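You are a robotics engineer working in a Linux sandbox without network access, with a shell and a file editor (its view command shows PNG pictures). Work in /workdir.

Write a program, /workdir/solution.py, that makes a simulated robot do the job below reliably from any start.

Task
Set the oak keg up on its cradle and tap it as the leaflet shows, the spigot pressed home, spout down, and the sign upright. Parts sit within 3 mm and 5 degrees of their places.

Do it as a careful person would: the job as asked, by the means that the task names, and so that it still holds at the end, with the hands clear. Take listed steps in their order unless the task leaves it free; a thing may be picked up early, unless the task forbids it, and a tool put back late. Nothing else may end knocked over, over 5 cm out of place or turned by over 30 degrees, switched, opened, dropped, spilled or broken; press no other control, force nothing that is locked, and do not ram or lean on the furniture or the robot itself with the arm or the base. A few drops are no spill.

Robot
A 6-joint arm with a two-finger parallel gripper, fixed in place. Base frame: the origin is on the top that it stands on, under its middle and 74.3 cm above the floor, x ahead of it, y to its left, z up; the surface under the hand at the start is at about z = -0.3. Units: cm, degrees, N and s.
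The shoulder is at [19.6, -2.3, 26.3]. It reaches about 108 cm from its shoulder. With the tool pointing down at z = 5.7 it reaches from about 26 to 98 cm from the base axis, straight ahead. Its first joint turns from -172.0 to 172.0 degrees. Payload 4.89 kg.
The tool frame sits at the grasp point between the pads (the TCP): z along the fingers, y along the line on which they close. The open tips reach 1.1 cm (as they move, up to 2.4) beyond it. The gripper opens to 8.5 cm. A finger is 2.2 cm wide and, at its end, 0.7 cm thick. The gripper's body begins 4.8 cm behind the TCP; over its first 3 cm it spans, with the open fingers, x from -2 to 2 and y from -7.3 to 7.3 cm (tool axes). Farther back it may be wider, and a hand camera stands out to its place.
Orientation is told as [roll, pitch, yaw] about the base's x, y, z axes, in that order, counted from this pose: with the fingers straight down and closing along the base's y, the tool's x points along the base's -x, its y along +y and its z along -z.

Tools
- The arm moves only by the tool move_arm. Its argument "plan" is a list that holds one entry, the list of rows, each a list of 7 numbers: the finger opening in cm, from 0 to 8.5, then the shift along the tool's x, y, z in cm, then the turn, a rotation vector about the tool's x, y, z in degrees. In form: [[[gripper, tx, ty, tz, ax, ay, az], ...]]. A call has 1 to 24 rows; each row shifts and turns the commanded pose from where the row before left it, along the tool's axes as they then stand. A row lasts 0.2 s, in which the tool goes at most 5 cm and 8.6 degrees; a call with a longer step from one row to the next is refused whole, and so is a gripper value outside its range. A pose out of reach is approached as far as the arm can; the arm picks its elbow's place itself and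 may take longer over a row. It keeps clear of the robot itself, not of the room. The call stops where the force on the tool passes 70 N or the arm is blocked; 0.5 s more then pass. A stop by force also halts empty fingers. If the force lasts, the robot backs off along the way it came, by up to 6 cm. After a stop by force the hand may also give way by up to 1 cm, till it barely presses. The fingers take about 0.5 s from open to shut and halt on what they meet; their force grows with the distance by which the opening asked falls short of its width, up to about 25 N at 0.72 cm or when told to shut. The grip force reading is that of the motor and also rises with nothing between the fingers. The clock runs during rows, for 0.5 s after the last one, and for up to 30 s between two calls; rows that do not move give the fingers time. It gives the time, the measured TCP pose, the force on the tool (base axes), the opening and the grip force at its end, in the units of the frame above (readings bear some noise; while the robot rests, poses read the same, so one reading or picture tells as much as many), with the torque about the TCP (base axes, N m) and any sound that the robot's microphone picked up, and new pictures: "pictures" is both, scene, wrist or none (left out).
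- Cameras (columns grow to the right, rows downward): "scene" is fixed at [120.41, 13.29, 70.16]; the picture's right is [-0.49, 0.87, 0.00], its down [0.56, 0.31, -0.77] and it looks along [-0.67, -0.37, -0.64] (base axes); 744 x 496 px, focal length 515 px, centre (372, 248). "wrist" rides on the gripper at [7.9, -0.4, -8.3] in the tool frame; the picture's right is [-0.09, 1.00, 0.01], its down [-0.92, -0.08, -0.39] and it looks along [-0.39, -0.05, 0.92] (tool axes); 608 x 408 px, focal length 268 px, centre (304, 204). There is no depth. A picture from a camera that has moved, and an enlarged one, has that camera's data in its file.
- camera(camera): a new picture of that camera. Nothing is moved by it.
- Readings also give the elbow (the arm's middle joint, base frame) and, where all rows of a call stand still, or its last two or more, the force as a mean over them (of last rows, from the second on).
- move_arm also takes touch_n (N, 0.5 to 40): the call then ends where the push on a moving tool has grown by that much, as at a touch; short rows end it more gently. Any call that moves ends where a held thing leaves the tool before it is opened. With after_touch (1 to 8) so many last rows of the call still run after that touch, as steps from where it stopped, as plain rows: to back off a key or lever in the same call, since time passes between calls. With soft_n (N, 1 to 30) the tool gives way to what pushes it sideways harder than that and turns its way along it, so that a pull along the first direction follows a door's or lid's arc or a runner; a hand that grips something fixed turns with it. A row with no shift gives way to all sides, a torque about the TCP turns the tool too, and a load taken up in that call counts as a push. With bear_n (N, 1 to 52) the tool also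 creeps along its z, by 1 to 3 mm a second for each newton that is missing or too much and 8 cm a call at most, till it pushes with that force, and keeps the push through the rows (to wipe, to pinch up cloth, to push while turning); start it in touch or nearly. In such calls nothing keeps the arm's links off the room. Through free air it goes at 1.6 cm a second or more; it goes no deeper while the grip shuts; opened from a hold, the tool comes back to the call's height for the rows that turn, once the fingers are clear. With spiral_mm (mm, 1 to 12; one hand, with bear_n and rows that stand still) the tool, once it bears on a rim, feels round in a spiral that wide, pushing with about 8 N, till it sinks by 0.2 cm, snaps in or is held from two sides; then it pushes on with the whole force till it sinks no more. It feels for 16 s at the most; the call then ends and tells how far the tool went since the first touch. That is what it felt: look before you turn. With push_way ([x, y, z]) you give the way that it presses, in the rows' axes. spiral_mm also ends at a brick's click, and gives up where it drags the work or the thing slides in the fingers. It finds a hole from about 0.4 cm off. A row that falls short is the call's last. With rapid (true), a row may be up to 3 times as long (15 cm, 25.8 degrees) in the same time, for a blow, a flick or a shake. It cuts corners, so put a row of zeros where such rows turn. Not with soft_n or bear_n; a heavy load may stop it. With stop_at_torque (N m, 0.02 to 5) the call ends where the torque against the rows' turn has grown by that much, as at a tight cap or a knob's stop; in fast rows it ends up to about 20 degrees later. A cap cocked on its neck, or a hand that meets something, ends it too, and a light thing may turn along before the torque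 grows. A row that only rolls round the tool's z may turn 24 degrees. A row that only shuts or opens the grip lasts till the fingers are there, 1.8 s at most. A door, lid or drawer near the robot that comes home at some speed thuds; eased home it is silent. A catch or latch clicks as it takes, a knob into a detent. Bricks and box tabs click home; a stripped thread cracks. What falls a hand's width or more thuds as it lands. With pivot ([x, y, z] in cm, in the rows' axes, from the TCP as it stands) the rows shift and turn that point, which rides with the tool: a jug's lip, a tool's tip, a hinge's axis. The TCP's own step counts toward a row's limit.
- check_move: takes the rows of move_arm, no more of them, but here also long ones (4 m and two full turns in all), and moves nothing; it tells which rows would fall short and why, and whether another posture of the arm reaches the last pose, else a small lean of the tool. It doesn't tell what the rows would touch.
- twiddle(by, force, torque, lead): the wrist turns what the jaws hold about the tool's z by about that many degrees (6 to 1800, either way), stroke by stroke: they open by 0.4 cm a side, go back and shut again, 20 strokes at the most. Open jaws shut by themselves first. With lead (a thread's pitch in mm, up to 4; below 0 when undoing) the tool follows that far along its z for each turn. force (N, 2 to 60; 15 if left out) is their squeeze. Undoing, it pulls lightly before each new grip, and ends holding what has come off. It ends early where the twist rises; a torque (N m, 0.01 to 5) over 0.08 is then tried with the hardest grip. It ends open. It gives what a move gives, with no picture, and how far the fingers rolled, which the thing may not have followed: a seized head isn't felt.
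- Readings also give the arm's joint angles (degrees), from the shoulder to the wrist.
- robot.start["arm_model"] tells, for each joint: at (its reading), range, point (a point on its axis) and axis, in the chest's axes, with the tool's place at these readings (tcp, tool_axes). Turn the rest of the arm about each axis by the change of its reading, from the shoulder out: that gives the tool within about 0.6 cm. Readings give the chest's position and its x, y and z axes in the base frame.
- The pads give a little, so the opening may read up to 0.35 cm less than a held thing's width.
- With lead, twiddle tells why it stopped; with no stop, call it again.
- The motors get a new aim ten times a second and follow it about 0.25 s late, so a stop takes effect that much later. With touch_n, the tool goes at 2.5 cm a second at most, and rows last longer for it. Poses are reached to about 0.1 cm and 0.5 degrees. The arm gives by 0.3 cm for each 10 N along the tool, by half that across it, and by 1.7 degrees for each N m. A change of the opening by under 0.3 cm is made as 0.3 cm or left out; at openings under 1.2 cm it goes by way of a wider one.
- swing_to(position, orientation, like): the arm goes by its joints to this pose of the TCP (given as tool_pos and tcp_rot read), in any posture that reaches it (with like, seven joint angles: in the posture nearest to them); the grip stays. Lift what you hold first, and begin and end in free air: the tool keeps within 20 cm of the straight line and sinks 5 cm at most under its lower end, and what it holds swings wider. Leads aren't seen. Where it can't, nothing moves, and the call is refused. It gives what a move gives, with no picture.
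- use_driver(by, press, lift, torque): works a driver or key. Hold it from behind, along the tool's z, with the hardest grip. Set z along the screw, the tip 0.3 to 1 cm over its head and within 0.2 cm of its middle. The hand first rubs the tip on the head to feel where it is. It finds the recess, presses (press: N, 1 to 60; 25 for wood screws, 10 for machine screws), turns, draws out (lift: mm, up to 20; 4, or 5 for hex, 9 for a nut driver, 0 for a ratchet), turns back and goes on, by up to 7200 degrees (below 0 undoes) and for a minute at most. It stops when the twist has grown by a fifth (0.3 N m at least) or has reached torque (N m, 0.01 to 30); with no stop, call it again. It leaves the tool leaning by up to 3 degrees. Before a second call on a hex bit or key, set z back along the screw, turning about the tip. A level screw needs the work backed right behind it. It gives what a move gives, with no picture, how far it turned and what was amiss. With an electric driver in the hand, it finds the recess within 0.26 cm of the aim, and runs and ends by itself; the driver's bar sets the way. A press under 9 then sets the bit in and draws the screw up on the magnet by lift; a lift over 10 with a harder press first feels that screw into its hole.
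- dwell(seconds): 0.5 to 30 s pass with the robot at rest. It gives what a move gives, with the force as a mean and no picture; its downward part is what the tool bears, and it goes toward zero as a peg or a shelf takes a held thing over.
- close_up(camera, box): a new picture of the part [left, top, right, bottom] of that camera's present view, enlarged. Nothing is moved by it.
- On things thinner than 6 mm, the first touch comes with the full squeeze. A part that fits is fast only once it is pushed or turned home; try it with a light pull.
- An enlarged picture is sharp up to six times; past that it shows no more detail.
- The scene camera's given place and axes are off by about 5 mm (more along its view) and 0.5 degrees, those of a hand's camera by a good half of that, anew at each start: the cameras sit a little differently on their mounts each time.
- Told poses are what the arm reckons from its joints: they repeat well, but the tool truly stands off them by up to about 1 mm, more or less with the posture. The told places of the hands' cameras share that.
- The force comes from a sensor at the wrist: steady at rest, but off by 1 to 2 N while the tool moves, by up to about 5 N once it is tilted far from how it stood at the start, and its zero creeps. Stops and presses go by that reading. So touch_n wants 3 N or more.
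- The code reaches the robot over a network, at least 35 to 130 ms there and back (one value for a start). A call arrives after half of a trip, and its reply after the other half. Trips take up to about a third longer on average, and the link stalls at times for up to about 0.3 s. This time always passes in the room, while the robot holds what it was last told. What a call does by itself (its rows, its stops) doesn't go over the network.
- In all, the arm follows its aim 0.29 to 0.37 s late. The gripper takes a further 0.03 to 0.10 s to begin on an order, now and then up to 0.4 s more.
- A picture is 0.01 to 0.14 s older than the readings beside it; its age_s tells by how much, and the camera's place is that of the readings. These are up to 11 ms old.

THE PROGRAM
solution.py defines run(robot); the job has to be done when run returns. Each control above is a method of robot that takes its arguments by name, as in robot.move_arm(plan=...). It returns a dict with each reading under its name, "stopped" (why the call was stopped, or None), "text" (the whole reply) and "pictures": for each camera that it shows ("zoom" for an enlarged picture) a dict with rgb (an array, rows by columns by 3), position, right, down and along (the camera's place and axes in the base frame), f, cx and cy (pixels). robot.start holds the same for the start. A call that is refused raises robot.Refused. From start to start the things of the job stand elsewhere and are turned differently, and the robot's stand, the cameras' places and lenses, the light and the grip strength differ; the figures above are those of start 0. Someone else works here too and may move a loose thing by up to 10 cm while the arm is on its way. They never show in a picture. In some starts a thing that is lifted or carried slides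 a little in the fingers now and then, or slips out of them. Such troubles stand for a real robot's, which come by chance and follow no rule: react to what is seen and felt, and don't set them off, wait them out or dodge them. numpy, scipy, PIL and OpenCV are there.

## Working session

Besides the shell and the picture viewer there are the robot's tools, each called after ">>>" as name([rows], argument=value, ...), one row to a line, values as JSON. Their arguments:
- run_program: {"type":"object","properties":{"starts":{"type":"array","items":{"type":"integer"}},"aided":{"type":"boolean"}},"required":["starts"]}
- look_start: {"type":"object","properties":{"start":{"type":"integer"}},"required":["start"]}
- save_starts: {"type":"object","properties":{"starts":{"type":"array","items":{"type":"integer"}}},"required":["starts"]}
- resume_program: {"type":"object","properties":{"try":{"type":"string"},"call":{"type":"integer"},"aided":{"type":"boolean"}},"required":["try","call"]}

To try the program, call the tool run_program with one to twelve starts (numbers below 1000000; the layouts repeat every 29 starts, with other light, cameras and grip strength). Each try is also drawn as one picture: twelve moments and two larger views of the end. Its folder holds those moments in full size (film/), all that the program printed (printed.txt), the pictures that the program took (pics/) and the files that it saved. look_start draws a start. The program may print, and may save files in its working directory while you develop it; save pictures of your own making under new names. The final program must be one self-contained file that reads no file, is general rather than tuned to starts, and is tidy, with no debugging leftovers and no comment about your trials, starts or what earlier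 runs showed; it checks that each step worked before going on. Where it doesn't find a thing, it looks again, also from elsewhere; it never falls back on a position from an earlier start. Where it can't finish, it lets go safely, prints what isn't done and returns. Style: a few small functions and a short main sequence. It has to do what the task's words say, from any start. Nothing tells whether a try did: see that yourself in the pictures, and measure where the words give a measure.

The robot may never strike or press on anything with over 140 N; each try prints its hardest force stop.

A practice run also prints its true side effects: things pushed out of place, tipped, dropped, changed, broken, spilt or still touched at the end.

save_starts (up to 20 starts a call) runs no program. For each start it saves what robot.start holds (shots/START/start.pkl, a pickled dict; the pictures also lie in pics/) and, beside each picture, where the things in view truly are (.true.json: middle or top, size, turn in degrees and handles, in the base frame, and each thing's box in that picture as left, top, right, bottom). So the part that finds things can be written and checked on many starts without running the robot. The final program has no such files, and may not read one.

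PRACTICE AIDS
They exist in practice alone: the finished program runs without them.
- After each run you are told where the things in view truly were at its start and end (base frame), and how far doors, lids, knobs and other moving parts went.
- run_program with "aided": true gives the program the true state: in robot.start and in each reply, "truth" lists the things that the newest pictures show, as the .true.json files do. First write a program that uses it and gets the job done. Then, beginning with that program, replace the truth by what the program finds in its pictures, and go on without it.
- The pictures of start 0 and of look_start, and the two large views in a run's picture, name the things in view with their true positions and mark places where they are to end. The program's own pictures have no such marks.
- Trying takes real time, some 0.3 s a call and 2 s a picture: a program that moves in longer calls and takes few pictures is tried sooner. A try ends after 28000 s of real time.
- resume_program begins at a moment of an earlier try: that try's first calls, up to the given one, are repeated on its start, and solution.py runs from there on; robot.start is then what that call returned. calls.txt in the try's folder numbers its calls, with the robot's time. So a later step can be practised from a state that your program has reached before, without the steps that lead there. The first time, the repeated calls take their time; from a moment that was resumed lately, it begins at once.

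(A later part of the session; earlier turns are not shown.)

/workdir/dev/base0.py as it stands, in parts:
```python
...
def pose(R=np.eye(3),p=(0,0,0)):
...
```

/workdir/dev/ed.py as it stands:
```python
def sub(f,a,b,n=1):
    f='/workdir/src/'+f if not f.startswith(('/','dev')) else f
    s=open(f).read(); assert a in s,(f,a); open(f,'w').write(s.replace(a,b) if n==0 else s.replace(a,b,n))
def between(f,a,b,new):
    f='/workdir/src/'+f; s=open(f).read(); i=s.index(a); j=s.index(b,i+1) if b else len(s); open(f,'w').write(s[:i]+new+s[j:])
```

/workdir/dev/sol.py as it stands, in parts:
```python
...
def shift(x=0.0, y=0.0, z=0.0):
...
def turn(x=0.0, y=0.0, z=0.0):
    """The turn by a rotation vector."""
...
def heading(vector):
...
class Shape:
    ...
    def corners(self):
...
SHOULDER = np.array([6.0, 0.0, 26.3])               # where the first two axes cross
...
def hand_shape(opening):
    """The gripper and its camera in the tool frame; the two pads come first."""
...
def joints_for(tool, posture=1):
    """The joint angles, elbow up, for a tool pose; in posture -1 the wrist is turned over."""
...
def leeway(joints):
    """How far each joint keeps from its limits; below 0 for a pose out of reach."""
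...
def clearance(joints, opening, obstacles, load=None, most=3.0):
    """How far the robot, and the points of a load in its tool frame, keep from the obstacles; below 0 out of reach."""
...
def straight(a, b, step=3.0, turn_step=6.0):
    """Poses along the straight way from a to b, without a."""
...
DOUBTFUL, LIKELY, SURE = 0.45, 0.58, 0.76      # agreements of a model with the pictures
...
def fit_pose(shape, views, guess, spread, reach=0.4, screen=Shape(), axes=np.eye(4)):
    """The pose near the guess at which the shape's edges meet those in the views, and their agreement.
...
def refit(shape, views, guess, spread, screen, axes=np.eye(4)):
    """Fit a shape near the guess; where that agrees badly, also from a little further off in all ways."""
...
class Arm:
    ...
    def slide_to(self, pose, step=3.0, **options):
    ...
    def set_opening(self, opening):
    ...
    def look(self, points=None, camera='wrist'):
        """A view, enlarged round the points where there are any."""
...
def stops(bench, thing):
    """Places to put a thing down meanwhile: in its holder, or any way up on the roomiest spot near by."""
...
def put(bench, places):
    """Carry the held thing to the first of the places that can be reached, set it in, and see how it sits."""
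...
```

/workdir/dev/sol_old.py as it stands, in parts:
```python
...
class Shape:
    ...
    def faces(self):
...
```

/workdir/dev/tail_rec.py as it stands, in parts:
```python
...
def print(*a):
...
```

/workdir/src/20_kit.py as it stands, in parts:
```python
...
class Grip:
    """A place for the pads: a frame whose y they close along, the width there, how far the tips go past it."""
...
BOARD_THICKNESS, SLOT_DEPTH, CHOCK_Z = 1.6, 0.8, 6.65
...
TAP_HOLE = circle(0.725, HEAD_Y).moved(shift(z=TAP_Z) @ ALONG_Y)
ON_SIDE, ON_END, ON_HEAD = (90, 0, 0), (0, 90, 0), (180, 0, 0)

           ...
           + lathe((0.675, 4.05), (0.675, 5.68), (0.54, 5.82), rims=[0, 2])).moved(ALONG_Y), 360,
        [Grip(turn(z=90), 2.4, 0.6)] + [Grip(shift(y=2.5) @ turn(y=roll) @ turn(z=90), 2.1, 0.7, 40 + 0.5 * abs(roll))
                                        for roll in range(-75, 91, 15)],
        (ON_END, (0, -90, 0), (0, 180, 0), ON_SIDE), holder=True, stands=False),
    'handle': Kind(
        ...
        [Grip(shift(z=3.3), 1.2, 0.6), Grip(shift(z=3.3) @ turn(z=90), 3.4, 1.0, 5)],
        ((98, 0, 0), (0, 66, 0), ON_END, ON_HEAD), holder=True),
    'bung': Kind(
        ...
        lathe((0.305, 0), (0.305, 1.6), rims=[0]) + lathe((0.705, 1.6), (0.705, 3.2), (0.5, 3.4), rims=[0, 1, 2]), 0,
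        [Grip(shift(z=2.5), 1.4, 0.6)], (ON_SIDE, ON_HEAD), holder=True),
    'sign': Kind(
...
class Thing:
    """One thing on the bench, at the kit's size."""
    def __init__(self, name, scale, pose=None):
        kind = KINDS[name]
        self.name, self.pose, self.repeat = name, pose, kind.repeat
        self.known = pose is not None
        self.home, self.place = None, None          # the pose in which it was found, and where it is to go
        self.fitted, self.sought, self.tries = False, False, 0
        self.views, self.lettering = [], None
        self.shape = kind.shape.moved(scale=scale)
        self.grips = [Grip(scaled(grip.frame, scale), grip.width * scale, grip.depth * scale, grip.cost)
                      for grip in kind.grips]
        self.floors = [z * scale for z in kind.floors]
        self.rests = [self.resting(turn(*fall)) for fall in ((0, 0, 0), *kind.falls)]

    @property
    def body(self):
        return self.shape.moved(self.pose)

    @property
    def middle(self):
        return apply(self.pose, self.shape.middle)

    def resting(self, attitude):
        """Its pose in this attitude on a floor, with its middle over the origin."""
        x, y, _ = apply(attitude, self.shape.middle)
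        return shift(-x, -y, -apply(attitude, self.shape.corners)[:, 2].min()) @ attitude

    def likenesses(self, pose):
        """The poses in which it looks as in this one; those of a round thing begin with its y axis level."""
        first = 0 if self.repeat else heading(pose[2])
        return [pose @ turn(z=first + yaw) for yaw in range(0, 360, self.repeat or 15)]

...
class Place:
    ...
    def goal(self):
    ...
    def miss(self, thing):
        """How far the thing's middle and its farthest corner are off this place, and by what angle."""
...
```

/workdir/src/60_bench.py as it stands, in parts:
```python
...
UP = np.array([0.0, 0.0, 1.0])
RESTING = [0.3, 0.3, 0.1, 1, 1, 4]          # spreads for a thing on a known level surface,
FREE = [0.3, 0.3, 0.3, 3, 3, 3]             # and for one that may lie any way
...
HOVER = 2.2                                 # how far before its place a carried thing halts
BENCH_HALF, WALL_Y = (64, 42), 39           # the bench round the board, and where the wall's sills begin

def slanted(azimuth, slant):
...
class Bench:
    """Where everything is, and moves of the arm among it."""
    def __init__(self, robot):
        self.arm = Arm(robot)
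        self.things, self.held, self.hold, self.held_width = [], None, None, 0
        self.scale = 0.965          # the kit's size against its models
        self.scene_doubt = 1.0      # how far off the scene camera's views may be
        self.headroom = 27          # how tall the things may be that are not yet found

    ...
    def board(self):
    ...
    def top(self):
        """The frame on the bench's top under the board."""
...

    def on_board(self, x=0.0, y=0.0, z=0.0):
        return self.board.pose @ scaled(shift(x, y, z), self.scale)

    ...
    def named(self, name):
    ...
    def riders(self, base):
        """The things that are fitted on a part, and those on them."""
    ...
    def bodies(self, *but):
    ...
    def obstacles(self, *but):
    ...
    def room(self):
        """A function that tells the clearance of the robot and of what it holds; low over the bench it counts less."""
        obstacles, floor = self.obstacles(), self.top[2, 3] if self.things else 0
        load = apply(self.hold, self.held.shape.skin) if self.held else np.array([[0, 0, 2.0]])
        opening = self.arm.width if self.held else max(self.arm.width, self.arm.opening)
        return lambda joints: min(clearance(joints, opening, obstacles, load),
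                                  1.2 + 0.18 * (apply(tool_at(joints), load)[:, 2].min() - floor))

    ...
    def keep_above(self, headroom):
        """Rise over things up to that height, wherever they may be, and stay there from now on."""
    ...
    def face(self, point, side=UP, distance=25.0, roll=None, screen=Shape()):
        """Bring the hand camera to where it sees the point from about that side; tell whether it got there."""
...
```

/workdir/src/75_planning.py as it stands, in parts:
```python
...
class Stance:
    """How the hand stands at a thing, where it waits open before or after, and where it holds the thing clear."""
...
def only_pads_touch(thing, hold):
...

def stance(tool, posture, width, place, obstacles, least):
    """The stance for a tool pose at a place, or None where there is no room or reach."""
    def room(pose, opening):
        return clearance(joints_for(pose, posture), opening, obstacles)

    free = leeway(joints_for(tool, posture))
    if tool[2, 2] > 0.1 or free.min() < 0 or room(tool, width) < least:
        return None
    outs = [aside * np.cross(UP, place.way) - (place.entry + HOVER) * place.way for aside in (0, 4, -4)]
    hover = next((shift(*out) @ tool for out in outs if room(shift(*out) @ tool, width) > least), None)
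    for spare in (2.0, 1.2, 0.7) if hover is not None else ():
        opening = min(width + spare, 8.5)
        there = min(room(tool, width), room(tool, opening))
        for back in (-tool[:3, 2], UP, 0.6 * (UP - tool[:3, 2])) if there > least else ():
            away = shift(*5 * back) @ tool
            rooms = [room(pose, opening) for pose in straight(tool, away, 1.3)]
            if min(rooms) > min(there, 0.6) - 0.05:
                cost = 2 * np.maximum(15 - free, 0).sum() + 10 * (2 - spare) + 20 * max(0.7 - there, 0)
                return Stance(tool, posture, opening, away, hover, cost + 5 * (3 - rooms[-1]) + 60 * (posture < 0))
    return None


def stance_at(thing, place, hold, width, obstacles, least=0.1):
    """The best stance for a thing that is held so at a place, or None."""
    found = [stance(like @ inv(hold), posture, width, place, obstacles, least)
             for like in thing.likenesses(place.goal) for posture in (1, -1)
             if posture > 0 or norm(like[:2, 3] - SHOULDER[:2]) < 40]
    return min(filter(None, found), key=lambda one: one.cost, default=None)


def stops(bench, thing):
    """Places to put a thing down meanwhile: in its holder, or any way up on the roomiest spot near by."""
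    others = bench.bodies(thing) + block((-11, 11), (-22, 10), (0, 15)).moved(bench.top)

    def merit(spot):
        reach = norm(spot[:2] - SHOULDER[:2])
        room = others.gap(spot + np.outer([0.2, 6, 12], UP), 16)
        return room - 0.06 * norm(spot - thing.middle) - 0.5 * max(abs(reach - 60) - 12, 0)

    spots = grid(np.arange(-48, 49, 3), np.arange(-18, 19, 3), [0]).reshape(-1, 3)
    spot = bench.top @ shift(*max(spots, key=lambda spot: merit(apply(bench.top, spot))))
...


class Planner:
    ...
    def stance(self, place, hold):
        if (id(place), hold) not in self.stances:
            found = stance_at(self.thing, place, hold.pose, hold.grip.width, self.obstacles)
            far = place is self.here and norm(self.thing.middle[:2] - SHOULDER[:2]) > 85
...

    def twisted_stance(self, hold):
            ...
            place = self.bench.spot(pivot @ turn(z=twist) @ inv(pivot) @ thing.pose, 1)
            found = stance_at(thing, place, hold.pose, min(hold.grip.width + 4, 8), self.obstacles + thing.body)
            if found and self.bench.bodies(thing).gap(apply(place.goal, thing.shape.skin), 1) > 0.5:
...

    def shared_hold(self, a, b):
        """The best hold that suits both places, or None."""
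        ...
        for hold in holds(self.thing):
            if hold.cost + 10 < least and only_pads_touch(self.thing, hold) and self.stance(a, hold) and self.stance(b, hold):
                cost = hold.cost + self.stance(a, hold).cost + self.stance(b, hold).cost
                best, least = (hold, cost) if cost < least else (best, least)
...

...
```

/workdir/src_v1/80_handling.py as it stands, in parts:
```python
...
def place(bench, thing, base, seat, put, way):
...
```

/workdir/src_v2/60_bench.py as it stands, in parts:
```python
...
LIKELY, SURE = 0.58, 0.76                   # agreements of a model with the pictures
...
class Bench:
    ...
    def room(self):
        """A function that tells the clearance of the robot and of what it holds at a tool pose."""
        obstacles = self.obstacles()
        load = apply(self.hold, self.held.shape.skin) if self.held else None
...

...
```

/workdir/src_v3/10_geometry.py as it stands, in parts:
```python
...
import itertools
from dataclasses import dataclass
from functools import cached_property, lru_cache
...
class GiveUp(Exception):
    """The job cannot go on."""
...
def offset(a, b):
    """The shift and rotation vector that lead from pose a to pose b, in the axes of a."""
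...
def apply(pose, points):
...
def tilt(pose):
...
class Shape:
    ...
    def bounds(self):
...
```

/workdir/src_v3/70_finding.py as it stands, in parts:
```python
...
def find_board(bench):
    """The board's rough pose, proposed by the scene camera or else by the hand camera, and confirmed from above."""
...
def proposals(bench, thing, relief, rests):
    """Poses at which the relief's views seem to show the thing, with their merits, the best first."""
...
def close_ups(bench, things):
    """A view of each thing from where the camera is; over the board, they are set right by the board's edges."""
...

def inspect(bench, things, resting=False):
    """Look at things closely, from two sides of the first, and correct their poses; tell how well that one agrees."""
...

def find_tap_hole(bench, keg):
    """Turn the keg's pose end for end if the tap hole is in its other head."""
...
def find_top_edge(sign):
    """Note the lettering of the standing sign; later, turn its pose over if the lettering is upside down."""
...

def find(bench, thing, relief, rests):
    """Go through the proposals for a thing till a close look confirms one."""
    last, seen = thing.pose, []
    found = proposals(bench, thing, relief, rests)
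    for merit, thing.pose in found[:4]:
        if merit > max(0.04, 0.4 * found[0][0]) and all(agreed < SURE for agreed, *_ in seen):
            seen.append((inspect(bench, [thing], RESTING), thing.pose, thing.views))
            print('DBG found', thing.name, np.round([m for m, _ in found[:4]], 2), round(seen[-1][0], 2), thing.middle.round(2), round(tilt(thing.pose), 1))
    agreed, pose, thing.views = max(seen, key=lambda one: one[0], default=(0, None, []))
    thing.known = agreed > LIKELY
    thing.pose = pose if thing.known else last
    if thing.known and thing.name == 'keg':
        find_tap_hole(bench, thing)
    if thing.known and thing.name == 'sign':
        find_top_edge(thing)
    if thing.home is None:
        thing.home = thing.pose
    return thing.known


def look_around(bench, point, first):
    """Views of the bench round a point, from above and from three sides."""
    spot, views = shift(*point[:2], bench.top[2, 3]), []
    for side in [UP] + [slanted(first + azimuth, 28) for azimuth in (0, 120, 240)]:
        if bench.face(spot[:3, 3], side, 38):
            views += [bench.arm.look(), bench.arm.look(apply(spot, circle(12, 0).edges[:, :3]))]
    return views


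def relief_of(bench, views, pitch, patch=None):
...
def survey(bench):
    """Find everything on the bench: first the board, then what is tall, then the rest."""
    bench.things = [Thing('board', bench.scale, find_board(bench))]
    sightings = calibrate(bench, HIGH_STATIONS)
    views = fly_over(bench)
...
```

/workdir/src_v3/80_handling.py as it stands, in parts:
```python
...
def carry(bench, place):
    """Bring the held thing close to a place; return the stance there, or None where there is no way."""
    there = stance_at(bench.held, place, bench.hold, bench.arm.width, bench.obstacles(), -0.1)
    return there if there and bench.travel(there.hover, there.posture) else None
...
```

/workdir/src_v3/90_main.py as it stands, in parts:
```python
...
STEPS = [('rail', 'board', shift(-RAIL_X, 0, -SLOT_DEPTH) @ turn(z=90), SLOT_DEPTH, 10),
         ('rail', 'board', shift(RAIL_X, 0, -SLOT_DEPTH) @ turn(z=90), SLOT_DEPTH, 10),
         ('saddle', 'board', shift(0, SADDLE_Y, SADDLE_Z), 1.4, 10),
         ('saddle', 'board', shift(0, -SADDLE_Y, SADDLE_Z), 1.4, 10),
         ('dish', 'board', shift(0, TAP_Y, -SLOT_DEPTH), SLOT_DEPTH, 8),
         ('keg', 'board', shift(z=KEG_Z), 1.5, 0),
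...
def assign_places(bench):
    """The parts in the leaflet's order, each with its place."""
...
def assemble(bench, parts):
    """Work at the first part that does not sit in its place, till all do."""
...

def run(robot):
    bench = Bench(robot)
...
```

```bash
cd /workdir && pkill -f plan_falls; cat > tmp/e.py <<'E'
from ed import *
between('75_planning.py','def stance(','def stops','''def strain(tool, posture):
    """What it costs to be near the joints' limits; infinite beyond them."""
    free = leeway(joints_for(tool, posture))
    return 2 * np.maximum(15 - free, 0).sum() + 60 * (posture < 0) if free.min() > 0 else np.inf


def stance(tool, posture, width, place, obstacles, least):
    """The stance for a tool pose at a place, or None where there is no room."""
    def room(pose, opening, most=3.0):
        return clearance(joints_for(pose, posture), opening, obstacles, most=most)

    shut = room(tool, width, 0.7)
    outs = [aside * np.cross(UP, place.way) - (place.entry + HOVER) * place.way for aside in (0, 4, -4) if shut > least]
    hover = next((shift(*out) @ tool for out in outs if room(shift(*out) @ tool, width, 0.7) > least), None)
    for spare in (2.0, 1.2, 0.7) if hover is not None else ():
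        opening = min(width + spare, 8.5)
        there = min(shut, room(tool, opening, 0.7))
        for back in (-tool[:3, 2], UP, 0.6 * (UP - tool[:3, 2])) if there > least else ():
            away = shift(*5 * back) @ tool
            if all(room(pose, opening, 0.7) > min(there, 0.6) - 0.05 for pose in straight(tool, away, 1.3)):
                cost = strain(tool, posture) + 10 * (2 - spare) + 20 * (0.7 - there) + 5 * (3 - room(away, opening))
                return Stance(tool, posture, opening, away, hover, cost)
    return None


def stance_at(bench, thing, place, hold, width, obstacles, least=0.07):
    """The best stance for a thing that is held so at a place, or None."""
    tools = np.array(thing.likenesses(place.goal)) @ inv(hold)
    lowest = (tools[:, 2, :3] @ hand_shape(round(width, 1)).corners.T).min(1) + tools[:, 2, 3] - bench.level
    postures = (1, -1) if norm(place.goal[:2, 3] - SHOULDER[:2]) < 40 else (1,)
    options = itertools.product(tools[(tools[:, 2, 2] < 0.1) & (lowest > least)], postures)
    best = None
    for tool, posture in sorted(options, key=lambda option: strain(*option)):
        if strain(tool, posture) + 3 < (best.cost if best else np.inf):
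            found = stance(tool, posture, width, place, obstacles, least)
            best = found if found and (not best or found.cost < best.cost) else best
    return best


''')
sub('75_planning.py','stance_at(self.thing,','stance_at(self.bench, self.thing,')
sub('75_planning.py','found = stance_at(thing,','found = stance_at(self.bench, thing,')
sub('80_handling.py','stance_at(bench.held','stance_at(bench, bench.held')
sub('80_handling.py','stance_at(thing','stance_at(bench, thing')
sub('60_bench.py','''    def on_board(''','''    @property
    def level(self):
        return self.board.pose[2, 3] - BOARD_THICKNESS * self.scale if self.things else 0

    def on_board(''')
sub('60_bench.py','obstacles, floor = self.obstacles(), self.top[2, 3] if self.things else 0','obstacles = self.obstacles()')
sub('60_bench.py','.min() - floor))','.min() - self.level))')
sub('60_bench.py','self.top[2, 3]','self.level',0)
sub('70_finding.py','bench.top[2, 3]','bench.level',0)
sub('20_kit.py','''        first = 0 if self.repeat else heading(pose[2])
        return [pose @ turn(z=first + yaw) for yaw in range(0, 360, self.repeat or 15)]''','''        return pose @ turn(z=0 if self.repeat else heading(pose[2])) @ self.spins''')
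sub('20_kit.py','''        self.rests = [''','''        self.spins = np.array([turn(z=yaw) for yaw in range(0, 360, self.repeat or 15)])
        self.rests = [''')
sub('75_planning.py','np.array(thing.likenesses(place.goal))','thing.likenesses(place.goal)')
sub('75_planning.py','''            if hold.cost + 10 < least and only_pads_touch(self.thing, hold) and self.stance(a, hold) and self.stance(b, hold):
''','''            if hold.cost + 10 < least and self.suits(hold, a, b):
''')
sub('75_planning.py','''    def shared_hold(''','''    def suits(self, hold, *places):
        places = sorted(places, key=lambda place: abs(place.goal[2, 2]))        # lying things leave the fewest choices
        return only_pads_touch(self.thing, hold) and all(self.stance(place, hold) for place in places)

    def shared_hold(''')
E
./P tmp/e.py; ./build.sh; T=300 ./P -m cProfile -s tottime dev/plan_falls.py dish 0 | head -30
```

```text
dish 0 G(0) 1s
dish 1 1(70)G(38) 45s
dish 2 1(120)G(85) 54s
         29311096 function calls (29288454 primitive calls) in 100.398 seconds

   Ordered by: internal time

   ncalls  tottime  percall  cumtime  percall filename:lineno(function)
  2141633   43.127    0.000   43.127    0.000 {method 'reduce' of 'numpy.ufunc' objects}
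   219071   20.327    0.000   62.276    0.000 sol.py:129(gap)
   794836    4.991    0.000    4.991    0.000 {Rodrigues}
    87960    3.033    0.000    5.838    0.000 sol.py:429(joints_for)
   223010    2.235    0.000    2.418    0.000 sol.py:54(apply)
   128337    2.131    0.000    6.523    0.000 sol.py:477(apart)
  1389629    2.111    0.000    2.921    0.000 _twodim_base_impl.py:176(eye)
   794836    1.934    0.000    8.632    0.000 sol.py:37(turn)
   181321    1.919    0.000    2.659    0.000 _index_tricks_impl.py:344(__getitem__)
    85558    1.608    0.000    8.193    0.000 sol.py:422(tool_at)
    85684    1.313    0.000    2.205    0.000 function_base.py:26(linspace)
   151321    0.986    0.000    4.209    0.000 _linalg.py:2623(norm)
    42779    0.854    0.000   10.672    0.000 sol.py:451(link_points)
    42792    0.732    0.000   87.406    0.002 sol.py:468(clearance)
   590862    0.574    0.000    1.776    0.000 sol.py:31(shift)
  1389629    0.531    0.000    0.531    0.000 {built-in method numpy.zeros}
   176316    0.499    0.000    0.499    0.000 _methods.py:98(_clip)
    87960    0.460    0.000    1.774    0.000 sol.py:445(leeway)
     3927    0.441    0.000    1.208    0.000 sol.py:48(offset)
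    42792    0.440    0.000    0.534    0.000 _function_base_impl.py:5289(delete)
   901720    0.421    0.000   21.502    0.000 {method 'all' of 'numpy.ndarray' objects}
  2036700    0.401    0.000    0.501    0.000 {built-in method builtins.isinstance}
```

```bash
cd /workdir && cat > tmp/e.py <<'E'
from ed import *
between('10_geometry.py','        near = (self.bounds','    def hides','''        points, least = np.ascontiguousarray(points.T), most
        low, high = self.bounds[:, 0] - most, self.bounds[:, 1] + most
        for i in np.flatnonzero(((low < points.max(1)) & (high > points.min(1))).all(1)):
            close = points[:, ((points > low[i, :, None]) & (points < high[i, :, None])).all(0)]
            if close.size:
                least = min(least, (self.faces[i][:, :3] @ close + self.faces[i][:, 3:]).max(0).min())
        return least

''')
E
./P tmp/e.py; ./build.sh;  (T=570 ./P dev/plan_falls.py dish,bung,peg,rail 0 3 10 > tmp/o1.txt 2>&1 &) ; T=570 ./P dev/plan_falls.py spigot,saddle,keg 0 3 10 > tmp/o2.txt 2>&1; cat tmp/o1.txt tmp/o2.txt
```

```text
dish 0 G(0) G(0) G(0) 1s
dish 1 1(70)G(38) G(38) G(75) 18s
dish 2 1(120)G(85) 1(100)G(48) 1(100)G(89) 64s
bung 0 G(0) G(4) G(0) 1s
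bung 1 G(63) G(89) G(63) 5s
bung 2 G(0) G(4) G(63) 2s
bung 3 1(105)G(105) 1(105)G(63) 1(105)G(89) 37s
peg 0 G(0) G(0) G(0) 1s
peg 1 G(140) 1(70)G(105) G(140) 9s
peg 2 NONE NONE NONE 41s
rail 0 G(0) G(0) G(0) 0s
rail 1 2(145)G(18) 2(152)G(66) 2(145)G(101) 35s
rail 2 G(28) G(4) G(18) 1s
rail 3 2(90)G(18) 2(90)G(0) 2(90)G(0) 41s
spigot 1 1(190)4(190)0(113)G(0) 4(175)0(38)G(0) 1(175)4(175)0(38)G(0) 433s
```

```bash
cd /workdir && pkill -f plan_falls; for r in 020_start0 020_start8 020_start10; do echo == $r; W=110 ./L $r | awk '/==== keg/{exit} {print}' | grep -E "====|hold|base|down|spiral|inspected|scene|calib" | sed 's/^\[[0-9]*\] //' ; done | awk '{printf "%s%s", (/====|^==/? "\n":" | "), $0}' | cut -c1-620
```

```text
== 020_start0 | calib 6 [0.504 -0.178 0.182 -0.01 -0.037 0.395 0.102 -0.091 -0.01 0.012 0.04] 1.2834667392289112 0.928333 | calib 8 [-0.013 -0.001 0.011 -0.047 -0.001 0.389 0.128 -0.056 0.03 0.012 0.076] 2.287691578867046 0.92781 | scene [0.86 -0.27 0.26 0.04 -0.18 -0.09] 0.97453707670734 [-0.45 0.29 -0.31 -0.18 -0.1 -0.03]
==== rail [41.39 44.89 33.17]
==== rail [41.39 44.89 33.17] | hold [-0.05 -0.01 -0.02 -0.03 -0.29 -0.] 0.69 0.72 | hold [0.02 0.01 0.03 0.3 -0.18 0.] 0.7 0.78 | base [0.04 0. 0.03 0. -0. -0.] 0.75 | hold [0.05 -0. 0.03 -0.42 0.09 -0.] 0.7 0.78 | base [0.02 0.02 0.06 -0.08 0.05 -0.03] 0.43 | down [0.04 -0.05 0. -0.1 -0.11 -0.] [-0.7 0. 1.9] | inspected bung [-0.05 -0.01 -0.07 0.03 0.06 -0.]
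==== rail [41.39 44.89 33.17] | hold [0.02 -0.03 -0.02 -0.48 -0.03 -0.01] 0.84 0.83 | hold [0.03 -0.04 -0.31 -0.41 0.03 0.02] 0.86 0.84 | base [-0.04 0.03 0.02 0.09 -0.06 0.02] 0.89 | hold [-0.06 0. -0.04 -0.03 0.06 -0.03] 0.85 0.83 | base [-0.04 -0.01 0.01 0.11 -0.06 0.01] 0.89 | down [-0.02 0.01 -0.08 -0.23 0.2 -0.03] [-1.1 0.3 0.5] | inspected rail [0.01 0.03 -0.08 -0.37 0.09 0.16]
==== rail [16.32 23.58 55.73] | hold [-0. -0.01 -0.06 -0.32 -0.08 0.08] 0.81 0.81 | hold [0.01 -0.05 -0.03 -0.42 0.08 0.04] 0.84 0.79 | base [-0.04 0.01 0. 0.06 -0.02 -0.04] 0.64 | hold [-0.04 0.02 0.01 -0.05 0.16 -0.11] 0.85 0.82 | base [-0.04 -0.02 0. 0.05 0.01 -0.04] 0.59 | down [0. 0.03 0.68 0.08 0.25 0.07] [-0.1 0.1 0.] | down [0. 0.02 0.68 0.08 0.25 0.07] [-0.2 0.2 -0.3] | spiral [-0. -0.05 -0.08 0.08 0.35 -0.13] [-0.86 1.32 6.26] | inspected rail [-0. -0.02 -0.06 -0.17 -0.09 -0.03]
==== saddle [38.45 40.71 64.72] | hold [0.01 -0.03 -0.02 -0.68 0.07 -0.] 0.87 0.74 | hold [-0.01 0.02 -0. 0.18 -0.32 0.15] 0.76 0.72 | base [-0. -0.02 -0.01 -0.01 0.05 -0.11] 0.79 | hold [-0.22 -0. 0.05 0.1 0.08 0.02] 0.75 0.58 | base [0.01 -0.02 -0. -0.03 0.07 -0.12] 0.75 | down [0.02 -0.04 1.28 0.03 0.03 -0.26] [-1.1 0.4 1.4] | down [0.02 -0.05 1.28 0.03 0.03 -0.26] [-1. 0.2 1.5] | spiral [-0.05 0.1 0.69 -0.15 1.73 0.54] [-1.39 0.91 8.06] | hold [0.05 0.03 -0.12 0.07 4.46 -0.17] 0.8 0.67 | base [-0.02 -0.04 0. 0.02 -0.02 0.01] 0.83 | hold [0.03 -0.03 0.03 -0.07 0.15 0.] 0.77 0.65 | base [-0. -0.02 0. 0.03 0.03 
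==== saddle [47. 47.7 22.91] | hold [0.3 0. -0.22 -0.26 -4.79 0.04] 0.76 0.74
==== saddle [26.88 34.45 87.79] | hold [0. -0.06 0.01 -0.91 -0. -0.05] 0.9 0.82 | hold [0.04 0.08 0.03 0.96 0.01 0.07] 0.79 0.77 | base [0.01 -0. 0.03 0.1 0. -0.06] 0.75 | hold [-0.01 -0.01 0.08 0.29 -0.32 -0.05] 0.8 0.78 | base [0. -0. 0.04 0.07 0.04 -0.07] 0.71 | down [-0.04 0.05 1.07 0.17 -0.1 -0.12] [-0.4 0.3 -0.8] | down [-0.03 0.05 0.04 0.17 -0.1 -0.12] [-1.4 0.1 0.6] | inspected saddle [-0.09 0.06 -0.15 0.19 -0.03 -0.06]
==== dish [39.42 39.43 0.04] | hold [0.04 0.02 0.02 0.1 -0.46 0.01] 0.89 0.88 | hold [-0.05 0.02 -0.02 -0.09 0.31 0.] 0.86 0.87 | base [-0.03 -0.01 0.01 0.02 -0. -0.03] 0.48 | hold [0.01 -0.02 0.01 0.18 -0.12 0.] 0.89 0.91 | base [-0.05 -0.02 0.01 0.01 0.01 0.02] 0.4 | down [-0.04 0.04 -0.08 0.07 0.09 -0.] [-1. 0.5 0.1] | inspected dish [-0.08 -0.01 -0.07 -0. 0.04 0.]
== 020_start8 | calib 6 [-0.092 0.096 0.253 0.188 0.02 0.378 -0.146 0.477 0.157 -0.204 -0.231] 1.138635200510607 0.984695 | calib 8 [-0.013 0.014 0.005 0.054 0.003 0.418 -0.035 0.357 0.228 -0.231 -0.313] 2.424035499510646 0.98791 | scene [-1.72 2.03 0.75 0.32 0.65 -0.66] 0.9806498128783491 [0.18 0.03 -1.38 -0.72 -0.6 -0.3]
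==== rail [48.4 56.7 58.89] | hold [-0.03 0.06 -0.08 0.35 0.44 -0.09] 0.81 0.78 | hold [0.03 0.05 0.04 0.36 -0.35 0.09] 0.85 0.77 | base [-0.1 0.01 0.01 0.05 -0.17 0.05] 0.82 | hold [-0.01 -0.02 0.05 -0.12 0.03 0.08] 0.83 0.69 | base [-0.09 0. -0. 0.06 -0.16 0.02] 0.81 | down [-0.04 0.01 0.01 0.03 0.05 0.12] [0. -0.7 -0.9] | inspected rail [-0. -0.03 -0.05 -0.15 0.03 0.14]
==== rail [25.94 27.16 11.61] | hold [0.02 0.09 0.1 0.68 -0.39 0.15] 0.82 0.72 | hold [-0.02 0.01 -0.19 0.22 0.15 0.09] 0.83 0.75 | base [-0.05 -0.03 -0.02 0. -0.01 -0.03] 0.57 | hold [-0.01 -0.04 0. -0.23 0.01 0.05] 0.83 0.72 | base [-0.03 -0.03 -0.03 -0. 0.01 -0.02] 0.45 | down [-0.02 -0. 0.72 -0.13 0.08 -0.26] [-0.7 -0.4 -0.6] | down [-0.02 -0. 0.7 -0.13 0.08 -0.26] [-0.4 -0.3 -1.] | spiral [0.1 0.07 -0.1 0.46 0.08 -0.07] [-1.34 0.19 5.72] | inspected rail [0.08 -0.03 -0.04 -0.52 -0.01 -0.02]
==== saddle [42.32 45.58 39.19] | hold [0.06 0.09 -0.02 1.33 -0.22 0.12] 0.89 0.82 | hold [-0.05 -0.02 0.05 -0.54 0.17 0.05] 0.77 0.75 | base [0.01 0.05 -0.02 0.01 -0.02 -0.03] 0.65 | hold [0.01 -0. 0.03 0.03 0.01 -0.12] 0.79 0.81 | base [-0.02 0.05 0.01 0.01 -0.03 -0.09] 0.69 | down [-0.01 -0. -0.01 -0.1 -0.05 0.08] [-0.5 -0.2 -0.2] | inspected saddle [-0.01 0.08 -0.12 0.15 -0.25 0.13]
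==== saddle [23.01 23.5 13.04] | hold [-0. 0.07 -0.01 0.73 0.15 0.2] 0.85 0.83 | hold [-0.06 -0. 0.05 -0.22 0.8 0.21] 0.81 0.75 | base [-0. -0. 0. 0.08 -0. -0.05] 0.74 | hold [-0.02 0. 0. 0.04 0.24 -0.04] 0.8 0.72 | base [0.02 0.01 0.01 0.08 0.01 -0.14] 0.71 | down [-0.02 -0.01 1.2 0.11 0.29 0.04] [0.1 0.3 0.6] | down [-0.05 0.02 1.13 0.11 0.29 0.04] [-0.7 0.1 0.1] | spiral [-0.06 0.01 -0.07 0.31 0.69 0.] [-1.01 0.89 4.83] | inspected saddle [0.08 0.07 -0.14 -0.02 -0.23 -0.09]
==== dish [26.6 26.6 0.05] | hold [-0.03 0.02 0.1 -0.03 0.41 0.] 0.87 0.87 | hold [-0.05 0.07 -0.04 0.61 1.19 -0.04] 0.85 0.88 | base [-0. 0.02 0.03 -0.02 0.01 -0.17] 0.27 | hold [0.05 -0.03 0.03 0.46 0.2 -0.02] 0.84 0.88 | base [-0.03 0.01 0.05 -0.02 0. -0.04] 0.31 | down [-0.04 0.02 -0.02 -0.04 0.14 -0.06] [-0.4 -0.2 0.6] | inspected dish [0.04 0.06 -0.08 -0.11 -0.06 -0.]
== 020_start10 | calib 6 [-0.289 0.548 0.173 0.214 -0.023 0.332 -0.135 -0.363 -0.222 0.36 -0.065] 1.6062279261886137 0.941 | calib 8 [-0.004 0. 0.029 0.108 -0.001 0.388 -0.164 -0.304 -0.221 0.321 -0.182] 2.0917848252317572 0.94043 | scene [-0.81 0.38 -0.28 0.11 0.18 -0.29] 0.9852886181115204 [0.62 -0.16 -0.85 -0.22 -0.23 -0.19]
==== rail [42.08 45.93 44.77] | hold [-0. 0.02 0.03 0.17 0.18 -0.28] 0.84 0.77 | hold [-0.04 0.02 -0.01 -0.09 0.24 0.11] 0.82 0.78 | base [-0.02 0.01 0.05 0.09 -0.01 0.02] 0.83 | hold [0.02 -0.03 0.02 -0.05 -0.06 0.07] 0.83 0.79 | base [-0.01 0.01 0.04 0.09 -0.04 0.02] 0.8 | down [-0. 0.04 0.74 0.16 0.08 -0.15] [0.7 0. 1.1] | down [0.01 0.03 0.72 0.16 0.08 -0.15] [1. 0. 0.3] | spiral [-0.04 -0.03 -0.01 -0.03 -0.72 0.31] [0.55 0.38 7.14] | inspected rail [-0.09 -0.1 -0.07 -0.41 0.26 -0.12]
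==== rail [29.53 39.82 83.34] | hold [-0.11 0.04 0.06 -0.3 0.13 0.09] 0.83 0.77 | hold [0.06 0.01 -0.07 0.21 0.04 0.03] 0.83 0.78 | base [0.04 -0.05 -0. 0.06 0.74 0.02] 0.55 | hold [0.01 -0.01 -0.04 -0.07 0.02 0.09] 0.83 0.79 | base [0.08 -0.05 -0.04 0.07 0.93 0.02] 0.53 | down [0.04 0.02 0.83 0.18 0.05 -0.22] [0.9 0.2 1.] | down [0.04 0.02 0.83 0.18 0.05 -0.22] [0.4 0.3 1.1] | spiral [0.07 0.18 -0.04 -1.12 0.85 0.17] [0.53 -0.78 7.68] | inspected rail [0.05 0. -0.07 -0.3 0.27 -0.07]
==== saddle [48.17 54.61 73.07] | hold [0.43 -0.11 -1.2 -0.8 0.8 -0.24] 0.89 0.89 | hold [-0.47 0.1 -0.32 0.44 3.53 0.05] 0.79 0.83 | base [0.01 -0.05 -0.02 -0.02 0.02 -0.] 0.56 | hold [0.02 -0.02 0. 0.27 -0.07 0.09] 0.69 0.78 | base [0. -0.02 -0.02 0.02 0.01 0.03] 0.49 | down [0. -0.05 1.3 -0.24 0.1 0.12] [1.8 0.2 -0.2] | down [-0. -0.05 1.31 -0.24 -0. 0.12] [1.3 0.4 -0.5] | spiral [0.1 -0.12 0.18 -0.21 -2.9 0.11] [2.41 -0.05 4.78] | inspected saddle [-0.02 -0.09 -0.11 -0.24 0.08 0.06]
==== saddle [29.04 31.33 48.72] | hold [0.02 0.03 0.11 0.43 -0.34 0.1] 0.82 0.8 | hold [-0.02 0.03 -0.03 -0.21 0.41 -0.31] 0.82 0.82 | base [0.02 0.02 0.05 0.1 -0.04 -0.06] 0.8 | hold [-0.09 0.01 0.01 -0.03 0.14 0.02] 0.8 0.77 | base [-0.03 0.03 0.03 0.08 -0.02 -0.02] 0.76 | down [0.01 -0.02 1.27 0.08 -0.31 -0.1] [-0.2 -1.1 0.4] | down [0.02 -0. 0.04 0.08 -0.11 -0.] [0.3 -0.7 1.4] | inspected saddle [0.06 0.03 -0.1 0.22 -0. 0.03]
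==== dish [15.15 15.16 0.21] | hold [0.01 0.01 0.01 -0.21 -0.27 -0.01] 0.83 0.89
==== dish [11.9 11.91 0.51]
==== dish [19.02 22.37 179.61]
```

```bash
cd /workdir && cat > tmp/e.py <<'E'
from ed import *
between('70_finding.py','def inspect(','def find_tap_hole','''def look_closely(bench, things):
    """Give each of the things its views from two sides of the first."""
    first, seen = things[0], []
    front, heights = heading(SHOULDER - first.middle), first.body.corners[:, 2]
    crown = np.r_[first.middle[:2], heights.max() - 0.3 * np.ptp(heights)]
    screen = bench.bodies(first, *bench.riders(first))
    for azimuth in 50, -50, 140, -140:
        if len(seen) < 2 and bench.face(crown, slanted(front + azimuth, 38), 19 + first.shape.radius, screen=screen):
            seen.append(close_ups(bench, things))
    for number, thing in enumerate(things):
        thing.views = [views[number] for views in seen]


def inspect(bench, things):
    """Look at things closely and correct their poses; tell how well the first agrees with its views."""
    look_closely(bench, things)
    for thing in things[::-1]:
        pose, agreed = refit(thing.shape, thing.views, thing.pose, FREE, bench.bodies(thing))
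        print('DBG   seen', thing.name, offset(thing.pose, pose).round(2), round(agreed, 2))
        thing.known = agreed > (LIKELY if thing is things[0] else DOUBTFUL)
        thing.pose = pose if agreed > LIKELY else thing.pose
    return agreed


''')
between('70_finding.py','def find(bench','def look_around','''def find(bench, thing, relief, rests):
    """Go through the proposals for a thing till a close look confirms one; those at one spot share that look."""
    last, seen = thing.pose, []
    found = proposals(bench, thing, relief, rests)
    left = [pose for merit, pose in found[:8] if merit > max(0.03, 0.4 * found[0][0])]
    for _ in range(4):
        if left and all(agreed < SURE for agreed, *_ in seen):
            thing.pose = left[0]
            look_closely(bench, [thing])
            aside = [norm(apply(pose - thing.pose, thing.shape.middle)) > 2 for pose in left]
            for guess in itertools.compress(left, np.logical_not(aside)):
                pose, agreed = fit_pose(thing.shape, thing.views, guess, RESTING, 0.4, bench.bodies(thing))
                if abs(apply(pose - guess, thing.shape.middle)[2]) < 0.6:
                    seen.append((agreed - 0.03 * (tilt(pose) > 20), pose, thing.views))
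                    print('DBG found', thing.name, np.round([m for m, _ in found[:4]], 2), round(agreed, 2), apply(pose, thing.shape.middle).round(2), round(tilt(pose), 1))
            left = list(itertools.compress(left, aside))
    agreed, pose, thing.views = max(seen, key=lambda one: one[0], default=(0, None, []))
    thing.known = agreed > LIKELY
    thing.pose = pose if thing.known else last
    if thing.known and thing.name == 'keg':
        find_tap_hole(bench, thing)
    if thing.known and thing.name == 'sign':
        find_top_edge(thing)
    if thing.home is None:
        thing.home = thing.pose
    return thing.known


''')
between('20_kit.py',"        [Grip(turn(z=90), 2.4, 0.6)]","        (ON_END, (0, -90","        [Grip(turn(z=90), 2.4, 0.6), Grip(shift(y=2.26), 7.12, 0.6, 40)],\n")
sub('20_kit.py','(0, 66, 0), ON_END, ON_HEAD)','(0, 66, 0), ON_END, ON_HEAD, TOPPLING)')
sub('20_kit.py','1.4, 0.6)], (ON_SIDE, ON_HEAD)','1.4, 0.6)], (ON_SIDE, ON_HEAD, TOPPLING)')
sub('20_kit.py','ON_SIDE, ON_END, ON_HEAD = (90, 0, 0), (0, 90, 0), (180, 0, 0)','ON_SIDE, ON_END, ON_HEAD, TOPPLING = (90, 0, 0), (0, 90, 0), (180, 0, 0), (130, 0, 0)')
between('90_main.py','def run(robot)',None,'''def review(bench):
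    """Look once more at all that lies open to view; the cradle is as right as the keg on it."""
    keg = bench.named('keg')[0]
    for things in bench.named('dish'), [keg] + bench.riders(keg):
        inspect(bench, things)


def insist(step, bench):
    """Repeat a step, a few times at most, till it meets no trouble."""
    for _ in range(3):
        try:
            return step(bench)
        except Trouble as trouble:
            print(trouble)
    raise GiveUp('the trouble does not end')


def stand_back(bench):
    """Set down what is still in the hand, let go, and rise clear of everything."""
    arm = bench.arm
    if bench.held:
        with suppress(Trouble):
            put(bench, stops(bench, bench.held))
    if bench.held:
        arm.slide_to(shift(z=bench.level - arm.aim[2, 3]) @ arm.aim, 0.5, touch_n=5)
        arm.set_opening(arm.width + 1.5)
        bench.held = None
    with suppress(Trouble):
        bench.keep_above(27)


def run(robot):
    bench = Bench(robot)
    try:
        insist(survey, bench)
        parts = assign_places(bench)
        assemble(bench, parts)
        insist(review, bench)
        assemble(bench, parts)
    except (GiveUp, robot.Refused) as reason:
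        print(reason)
    stand_back(bench)
    undone = Counter(step[0] for step in STEPS) - Counter(thing.name for thing in bench.things if thing.fitted)
    print('Not fitted: ' + ', '.join(undone.elements()) if undone else 'The keg is set up and tapped.')
''')
sub('10_geometry.py','from dataclasses','from collections import Counter\nfrom contextlib import suppress\nfrom dataclasses')
sub('70_finding.py',"""    bench.things = [Thing('board', bench.scale, find_board(bench))]
""","""    bench.keep_above(TALLEST)
    bench.things = [Thing('board', bench.scale, find_board(bench))]
""")
sub('90_main.py','keep_above(27)','keep_above(TALLEST)')
sub('60_bench.py','self.headroom = 27    ','self.headroom = TALLEST')
sub('60_bench.py','BENCH_HALF, WALL_Y =','TALLEST = 27                                # the height of the leaflet on its easel\nBENCH_HALF, WALL_Y =')
sub('90_main.py','''    stand_back(bench)
''','''    stand_back(bench)
    for part in bench.things: part.place and part.known and print('DBG final', part.name, np.round(part.place.miss(part), 2), part.known)
''')
E
./P tmp/e.py; ./build.sh; grep -n "headroom = TALLEST" -B3 -A2 src/60_bench.py;  (T=570 ./P dev/plan_falls.py peg,handle,saddle 0 3 10 > tmp/o1.txt 2>&1 &) ; T=570 ./P dev/plan_falls.py spigot,keg 0 3 10 > tmp/o2.txt 2>&1; cat tmp/o1.txt tmp/o2.txt
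```

```text
23-        self.things, self.held, self.hold, self.held_width = [], None, None, 0
24-        self.scale = 0.965          # the kit's size against its models
25-        self.scene_doubt = 1.0      # how far off the scene camera's views may be
26:        self.headroom = TALLEST      # how tall the things may be that are not yet found
27-
28-    @property
peg 0 G(0) G(0) G(0) 1s
peg 1 G(140) 1(70)G(105) G(140) 12s
peg 2 3(105)1(105)G(105) 3(90)1(90)G(105) 3(90)1(90)G(105) 88s
peg 3 1(105)G(105) 1(105)G(105) 1(140)G(105) 38s
handle 0 G(9) G(80) G(5) 1s
handle 1 G(94) 1(110)G(68) G(80) 7s
handle 2 0(38)G(9) NONE 0(85)G(5) 12s
handle 3 2(105)0(38)G(9) 0(38)G(23) 0(89)G(5) 28s
spigot 1 0(125)G(0) 0(113)G(0) 1(93)0(120)G(0) 39s
spigot 2 2(110)0(103)G(0) 0(139)G(0) 0(103)G(0) 38s
spigot 3 1(155)0(103)G(0) 1(155)0(180)G(0) 1(155)0(120)G(0) 61s
spigot 4 0(85)G(0) 4(70)0(38)G(0) 4(70)0(38)G(0) 51s
keg 1 G(140) G(70) G(74) 6s
keg 2 G(127) 2(90)G(70) G(70) 13s
keg 3 G(22) G(22) G(4) 2s
keg 4 G(78) G(43) G(0) 2s
```

```bash
cd /workdir && sleep 100; cat tmp/o1.txt | tail -5; pkill -f plan_falls; cat dev/cfg.json
```

```text
handle 4 5(110)1(110)G(80) 5(110)G(110) 5(110)G(110) 30s
handle 5 1(110)G(80) 1(110)G(68) 1(110)G(68) 19s
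saddle 0 G(0) G(18) G(10) 1s
saddle 1 2(145)G(87) 2(145)G(50) 2(145)G(18) 43s
saddle 2 G(10) G(4) G(18) 0s
{}
```

>>> run_program(starts=[8,10,1,2], aided=true)

```text
start 8: the program ran to its end; ended at 765 s after 432 calls; force stops 0; side effects: none; picture: runs/021_start8/film.png
truly, at the start (base frame, cm): cradle rail middle [65.5, -40.8, 1.8], turned -115.0 degrees; cradle saddle middle [39.8, -29.4, 2.5], turned -71.0 degrees; cradle rail middle [19.5, -32.5, 1.8], turned 18.0 degrees; cradle saddle middle [29.4, -48.5, 2.5], turned 135.0 degrees; small oak keg middle [31.4, 16.8, 7.7], turned -84.0 degrees; spigot handle middle [53.9, -33.2, 1.8], turned -35.0 degrees; vent peg middle [46.8, -51.8, 1.5], turned -96.0 degrees; copper drip dish middle [45.1, 7.0, 1.0], turned 93.0 degrees; chalk sign middle [48.1, -45.3, 2.9], turned -84.0 degrees; wooden spigot middle [50.1, -23.1, 2.9], turned -84.0 degrees; keg leaflet middle [63.3, -4.5, 12.7], turned -78.0 degrees
truly, at the end (base frame, cm): cradle rail middle [34.6, -3.6, 2.6], turned -174.0 degrees; cradle saddle middle [30.7, -8.5, 4.5], turned -83.0 degrees; cradle rail middle [35.7, -12.4, 2.6], turned 6.0 degrees; cradle saddle middle [39.5, -7.5, 4.5], turned 97.0 degrees; small oak keg middle [37.2, -8.6, 12.5], turned -66.0 degrees; spigot handle middle [53.9, -33.2, 1.8], turned -35.0 degrees; vent peg middle [46.8, -51.8, 1.5], turned -96.0 degrees; copper drip dish middle [24.1, -9.1, 1.8], turned 27.0 degrees; chalk sign middle [48.1, -45.3, 2.9], turned -84.0 degrees; wooden spigot middle [28.5, -12.4, 9.3], turned -66.0 degrees
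it found no way there; nothing moved
Not fitted: spigot, handle, bung, peg, sign
real 604 s, robot 434 s, cpu 151

start 10: the program ran to its end; ended at 1496 s after 952 calls; force stops 0; side effects: none; picture: runs/021_start10/film.png
truly, at the start (base frame, cm): cradle rail middle [98.5, -7.7, 1.6], turned 5.0 degrees; cradle saddle middle [61.8, -39.4, 2.3], turned 91.0 degrees; cradle rail middle [78.0, -35.7, 1.6], turned -34.0 degrees; cradle saddle middle [106.0, -25.1, 2.3], turned 66.0 degrees; small oak keg middle [40.2, 7.9, 7.3], turned -41.0 degrees; spigot handle middle [87.1, -10.2, 1.6], turned 39.0 degrees; wooden bung middle [30.0, 17.9, 0.9], turned -124.0 degrees; vent peg middle [68.4, 2.3, 1.3], turned -78.0 degrees; copper drip dish middle [38.0, -13.0, 0.8], turned -98.0 degrees; chalk sign middle [95.0, -25.7, 2.7], turned -41.0 degrees; wooden spigot middle [81.2, -8.4, 2.7], turned -41.0 degrees; keg leaflet middle [74.1, 19.2, 12.5], turned -46.0 degrees
truly, at the end (base frame, cm): cradle rail middle [63.0, -10.3, 2.3], turned 50.0 degrees; cradle saddle middle [62.5, -4.4, 4.1], turned -41.0 degrees; cradle rail middle [56.5, -4.9, 2.3], turned 50.0 degrees; cradle saddle middle [57.0, -10.9, 4.1], turned -41.0 degrees; small oak keg middle [59.8, -7.6, 11.0], turned -40.0 degrees; spigot handle middle [53.1, -15.7, 8.9], turned 139.0 degrees; wooden bung middle [59.9, -7.6, 18.1], turned 50.0 degrees; vent peg middle [59.9, -7.6, 19.4], turned 168.0 degrees; copper drip dish middle [52.8, -15.6, 1.6], turned -7.0 degrees; chalk sign middle [95.0, -25.7, 2.7], turned -41.0 degrees; wooden spigot middle [54.4, -14.0, 6.7], turned -40.0 degrees; keg leaflet middle [74.1, 19.2, 12.5], turned -46.0 degrees
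the rail has slipped out
the dish has slipped out
the fingers did not get the spigot
the handle is not where it was
real 1279 s, robot 1044 s, cpu 220

start 1: the program ran to its end; ended at 1028 s after 695 calls; force stops 0; side effects: none; picture: runs/021_start1/film.png
truly, at the start (base frame, cm): cradle rail middle [32.8, -59.1, 1.1], turned -2.0 degrees; cradle saddle middle [27.9, -82.6, 1.9], turned -115.0 degrees; cradle rail middle [34.7, -67.5, 1.1], turned 4.0 degrees; cradle saddle middle [34.4, -92.0, 1.9], turned 79.0 degrees; small oak keg middle [34.0, -18.2, 7.1], turned -87.0 degrees; spigot handle middle [49.7, -37.9, 1.2], turned -83.0 degrees; wooden bung middle [49.8, 2.4, 0.4], turned -115.0 degrees; vent peg middle [22.0, -61.5, 0.8], turned 169.0 degrees; copper drip dish middle [40.4, -6.2, 0.3], turned 33.0 degrees; chalk sign middle [47.1, -81.2, 2.3], turned -87.0 degrees; wooden spigot middle [50.3, -59.1, 2.3], turned -87.0 degrees; keg leaflet middle [65.9, -33.1, 11.5], turned -79.0 degrees
truly, at the end (base frame, cm): cradle rail middle [36.5, -47.6, 1.9], turned 3.0 degrees; cradle saddle middle [40.8, -43.0, 3.8], turned 93.0 degrees; cradle rail middle [36.1, -38.7, 1.9], turned 3.0 degrees; cradle saddle middle [31.8, -43.4, 3.8], turned 93.0 degrees; small oak keg middle [36.3, -43.2, 11.1], turned -87.0 degrees; spigot handle middle [25.1, -43.7, 8.9], turned 92.0 degrees; wooden bung middle [36.2, -43.2, 18.5], turned -73.0 degrees; vent peg middle [36.2, -43.2, 19.9], turned 153.0 degrees; copper drip dish middle [25.2, -43.7, 1.1], turned -71.0 degrees; chalk sign middle [23.9, -50.5, 2.7], turned -87.0 degrees; wooden spigot middle [27.3, -43.6, 6.6], turned -87.0 degrees; keg leaflet middle [65.9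, -33.1, 11.5], turned -79.0 degrees
The keg is set up and tapped.
real 875 s, robot 730 s, cpu 129

start 2: the program ran to its end; ended at 937 s after 621 calls; force stops 0; side effects: none; picture: runs/021_start2/film.png
truly, at the start (base frame, cm): cradle rail middle [55.0, -42.7, 1.0], turned -128.0 degrees; cradle saddle middle [72.7, -32.3, 1.7], turned 9.0 degrees; cradle rail middle [93.8, -21.7, 1.0], turned 74.0 degrees; cradle saddle middle [90.9, -44.2, 1.7], turned 155.0 degrees; small oak keg middle [41.0, 2.9, 6.8], turned -46.0 degrees; spigot handle middle [83.0, -31.1, 1.0], turned -2.0 degrees; wooden bung middle [42.1, -12.2, 0.3], turned -32.0 degrees; vent peg middle [57.6, -31.7, 0.7], turned 10.0 degrees; copper drip dish middle [37.0, 20.7, 0.2], turned 115.0 degrees; chalk sign middle [92.4, -35.7, 2.1], turned -46.0 degrees; wooden spigot middle [80.2, -17.1, 2.1], turned -46.0 degrees; keg leaflet middle [78.6, 8.2, 11.4], turned -47.0 degrees
truly, at the end (base frame, cm): cradle rail middle [62.2, -17.5, 1.7], turned -136.0 degrees; cradle saddle middle [56.0, -17.4, 3.6], turned -46.0 degrees; cradle rail middle [56.2, -11.2, 1.7], turned 44.0 degrees; cradle saddle middle [62.4, -11.3, 3.6], turned 134.0 degrees; small oak keg middle [59.2, -14.4, 10.7], turned -46.0 degrees; spigot handle middle [51.3, -21.9, 8.5], turned 134.0 degrees; wooden bung middle [59.2, -14.4, 18.0], turned -151.0 degrees; vent peg middle [59.3, -14.4, 19.3], turned -75.0 degrees; copper drip dish middle [51.2, -22.0, 1.0], turned 9.0 degrees; chalk sign middle [54.8, -27.8, 2.5], turned 134.0 degrees; wooden spigot middle [52.9, -20.4, 6.3], turned -46.0 degrees; keg leaflet middle [78.6, 8.2, 11.4], turned -47.0 degrees
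The keg is set up and tapped.
real 793 s, robot 678 s, cpu 99
```

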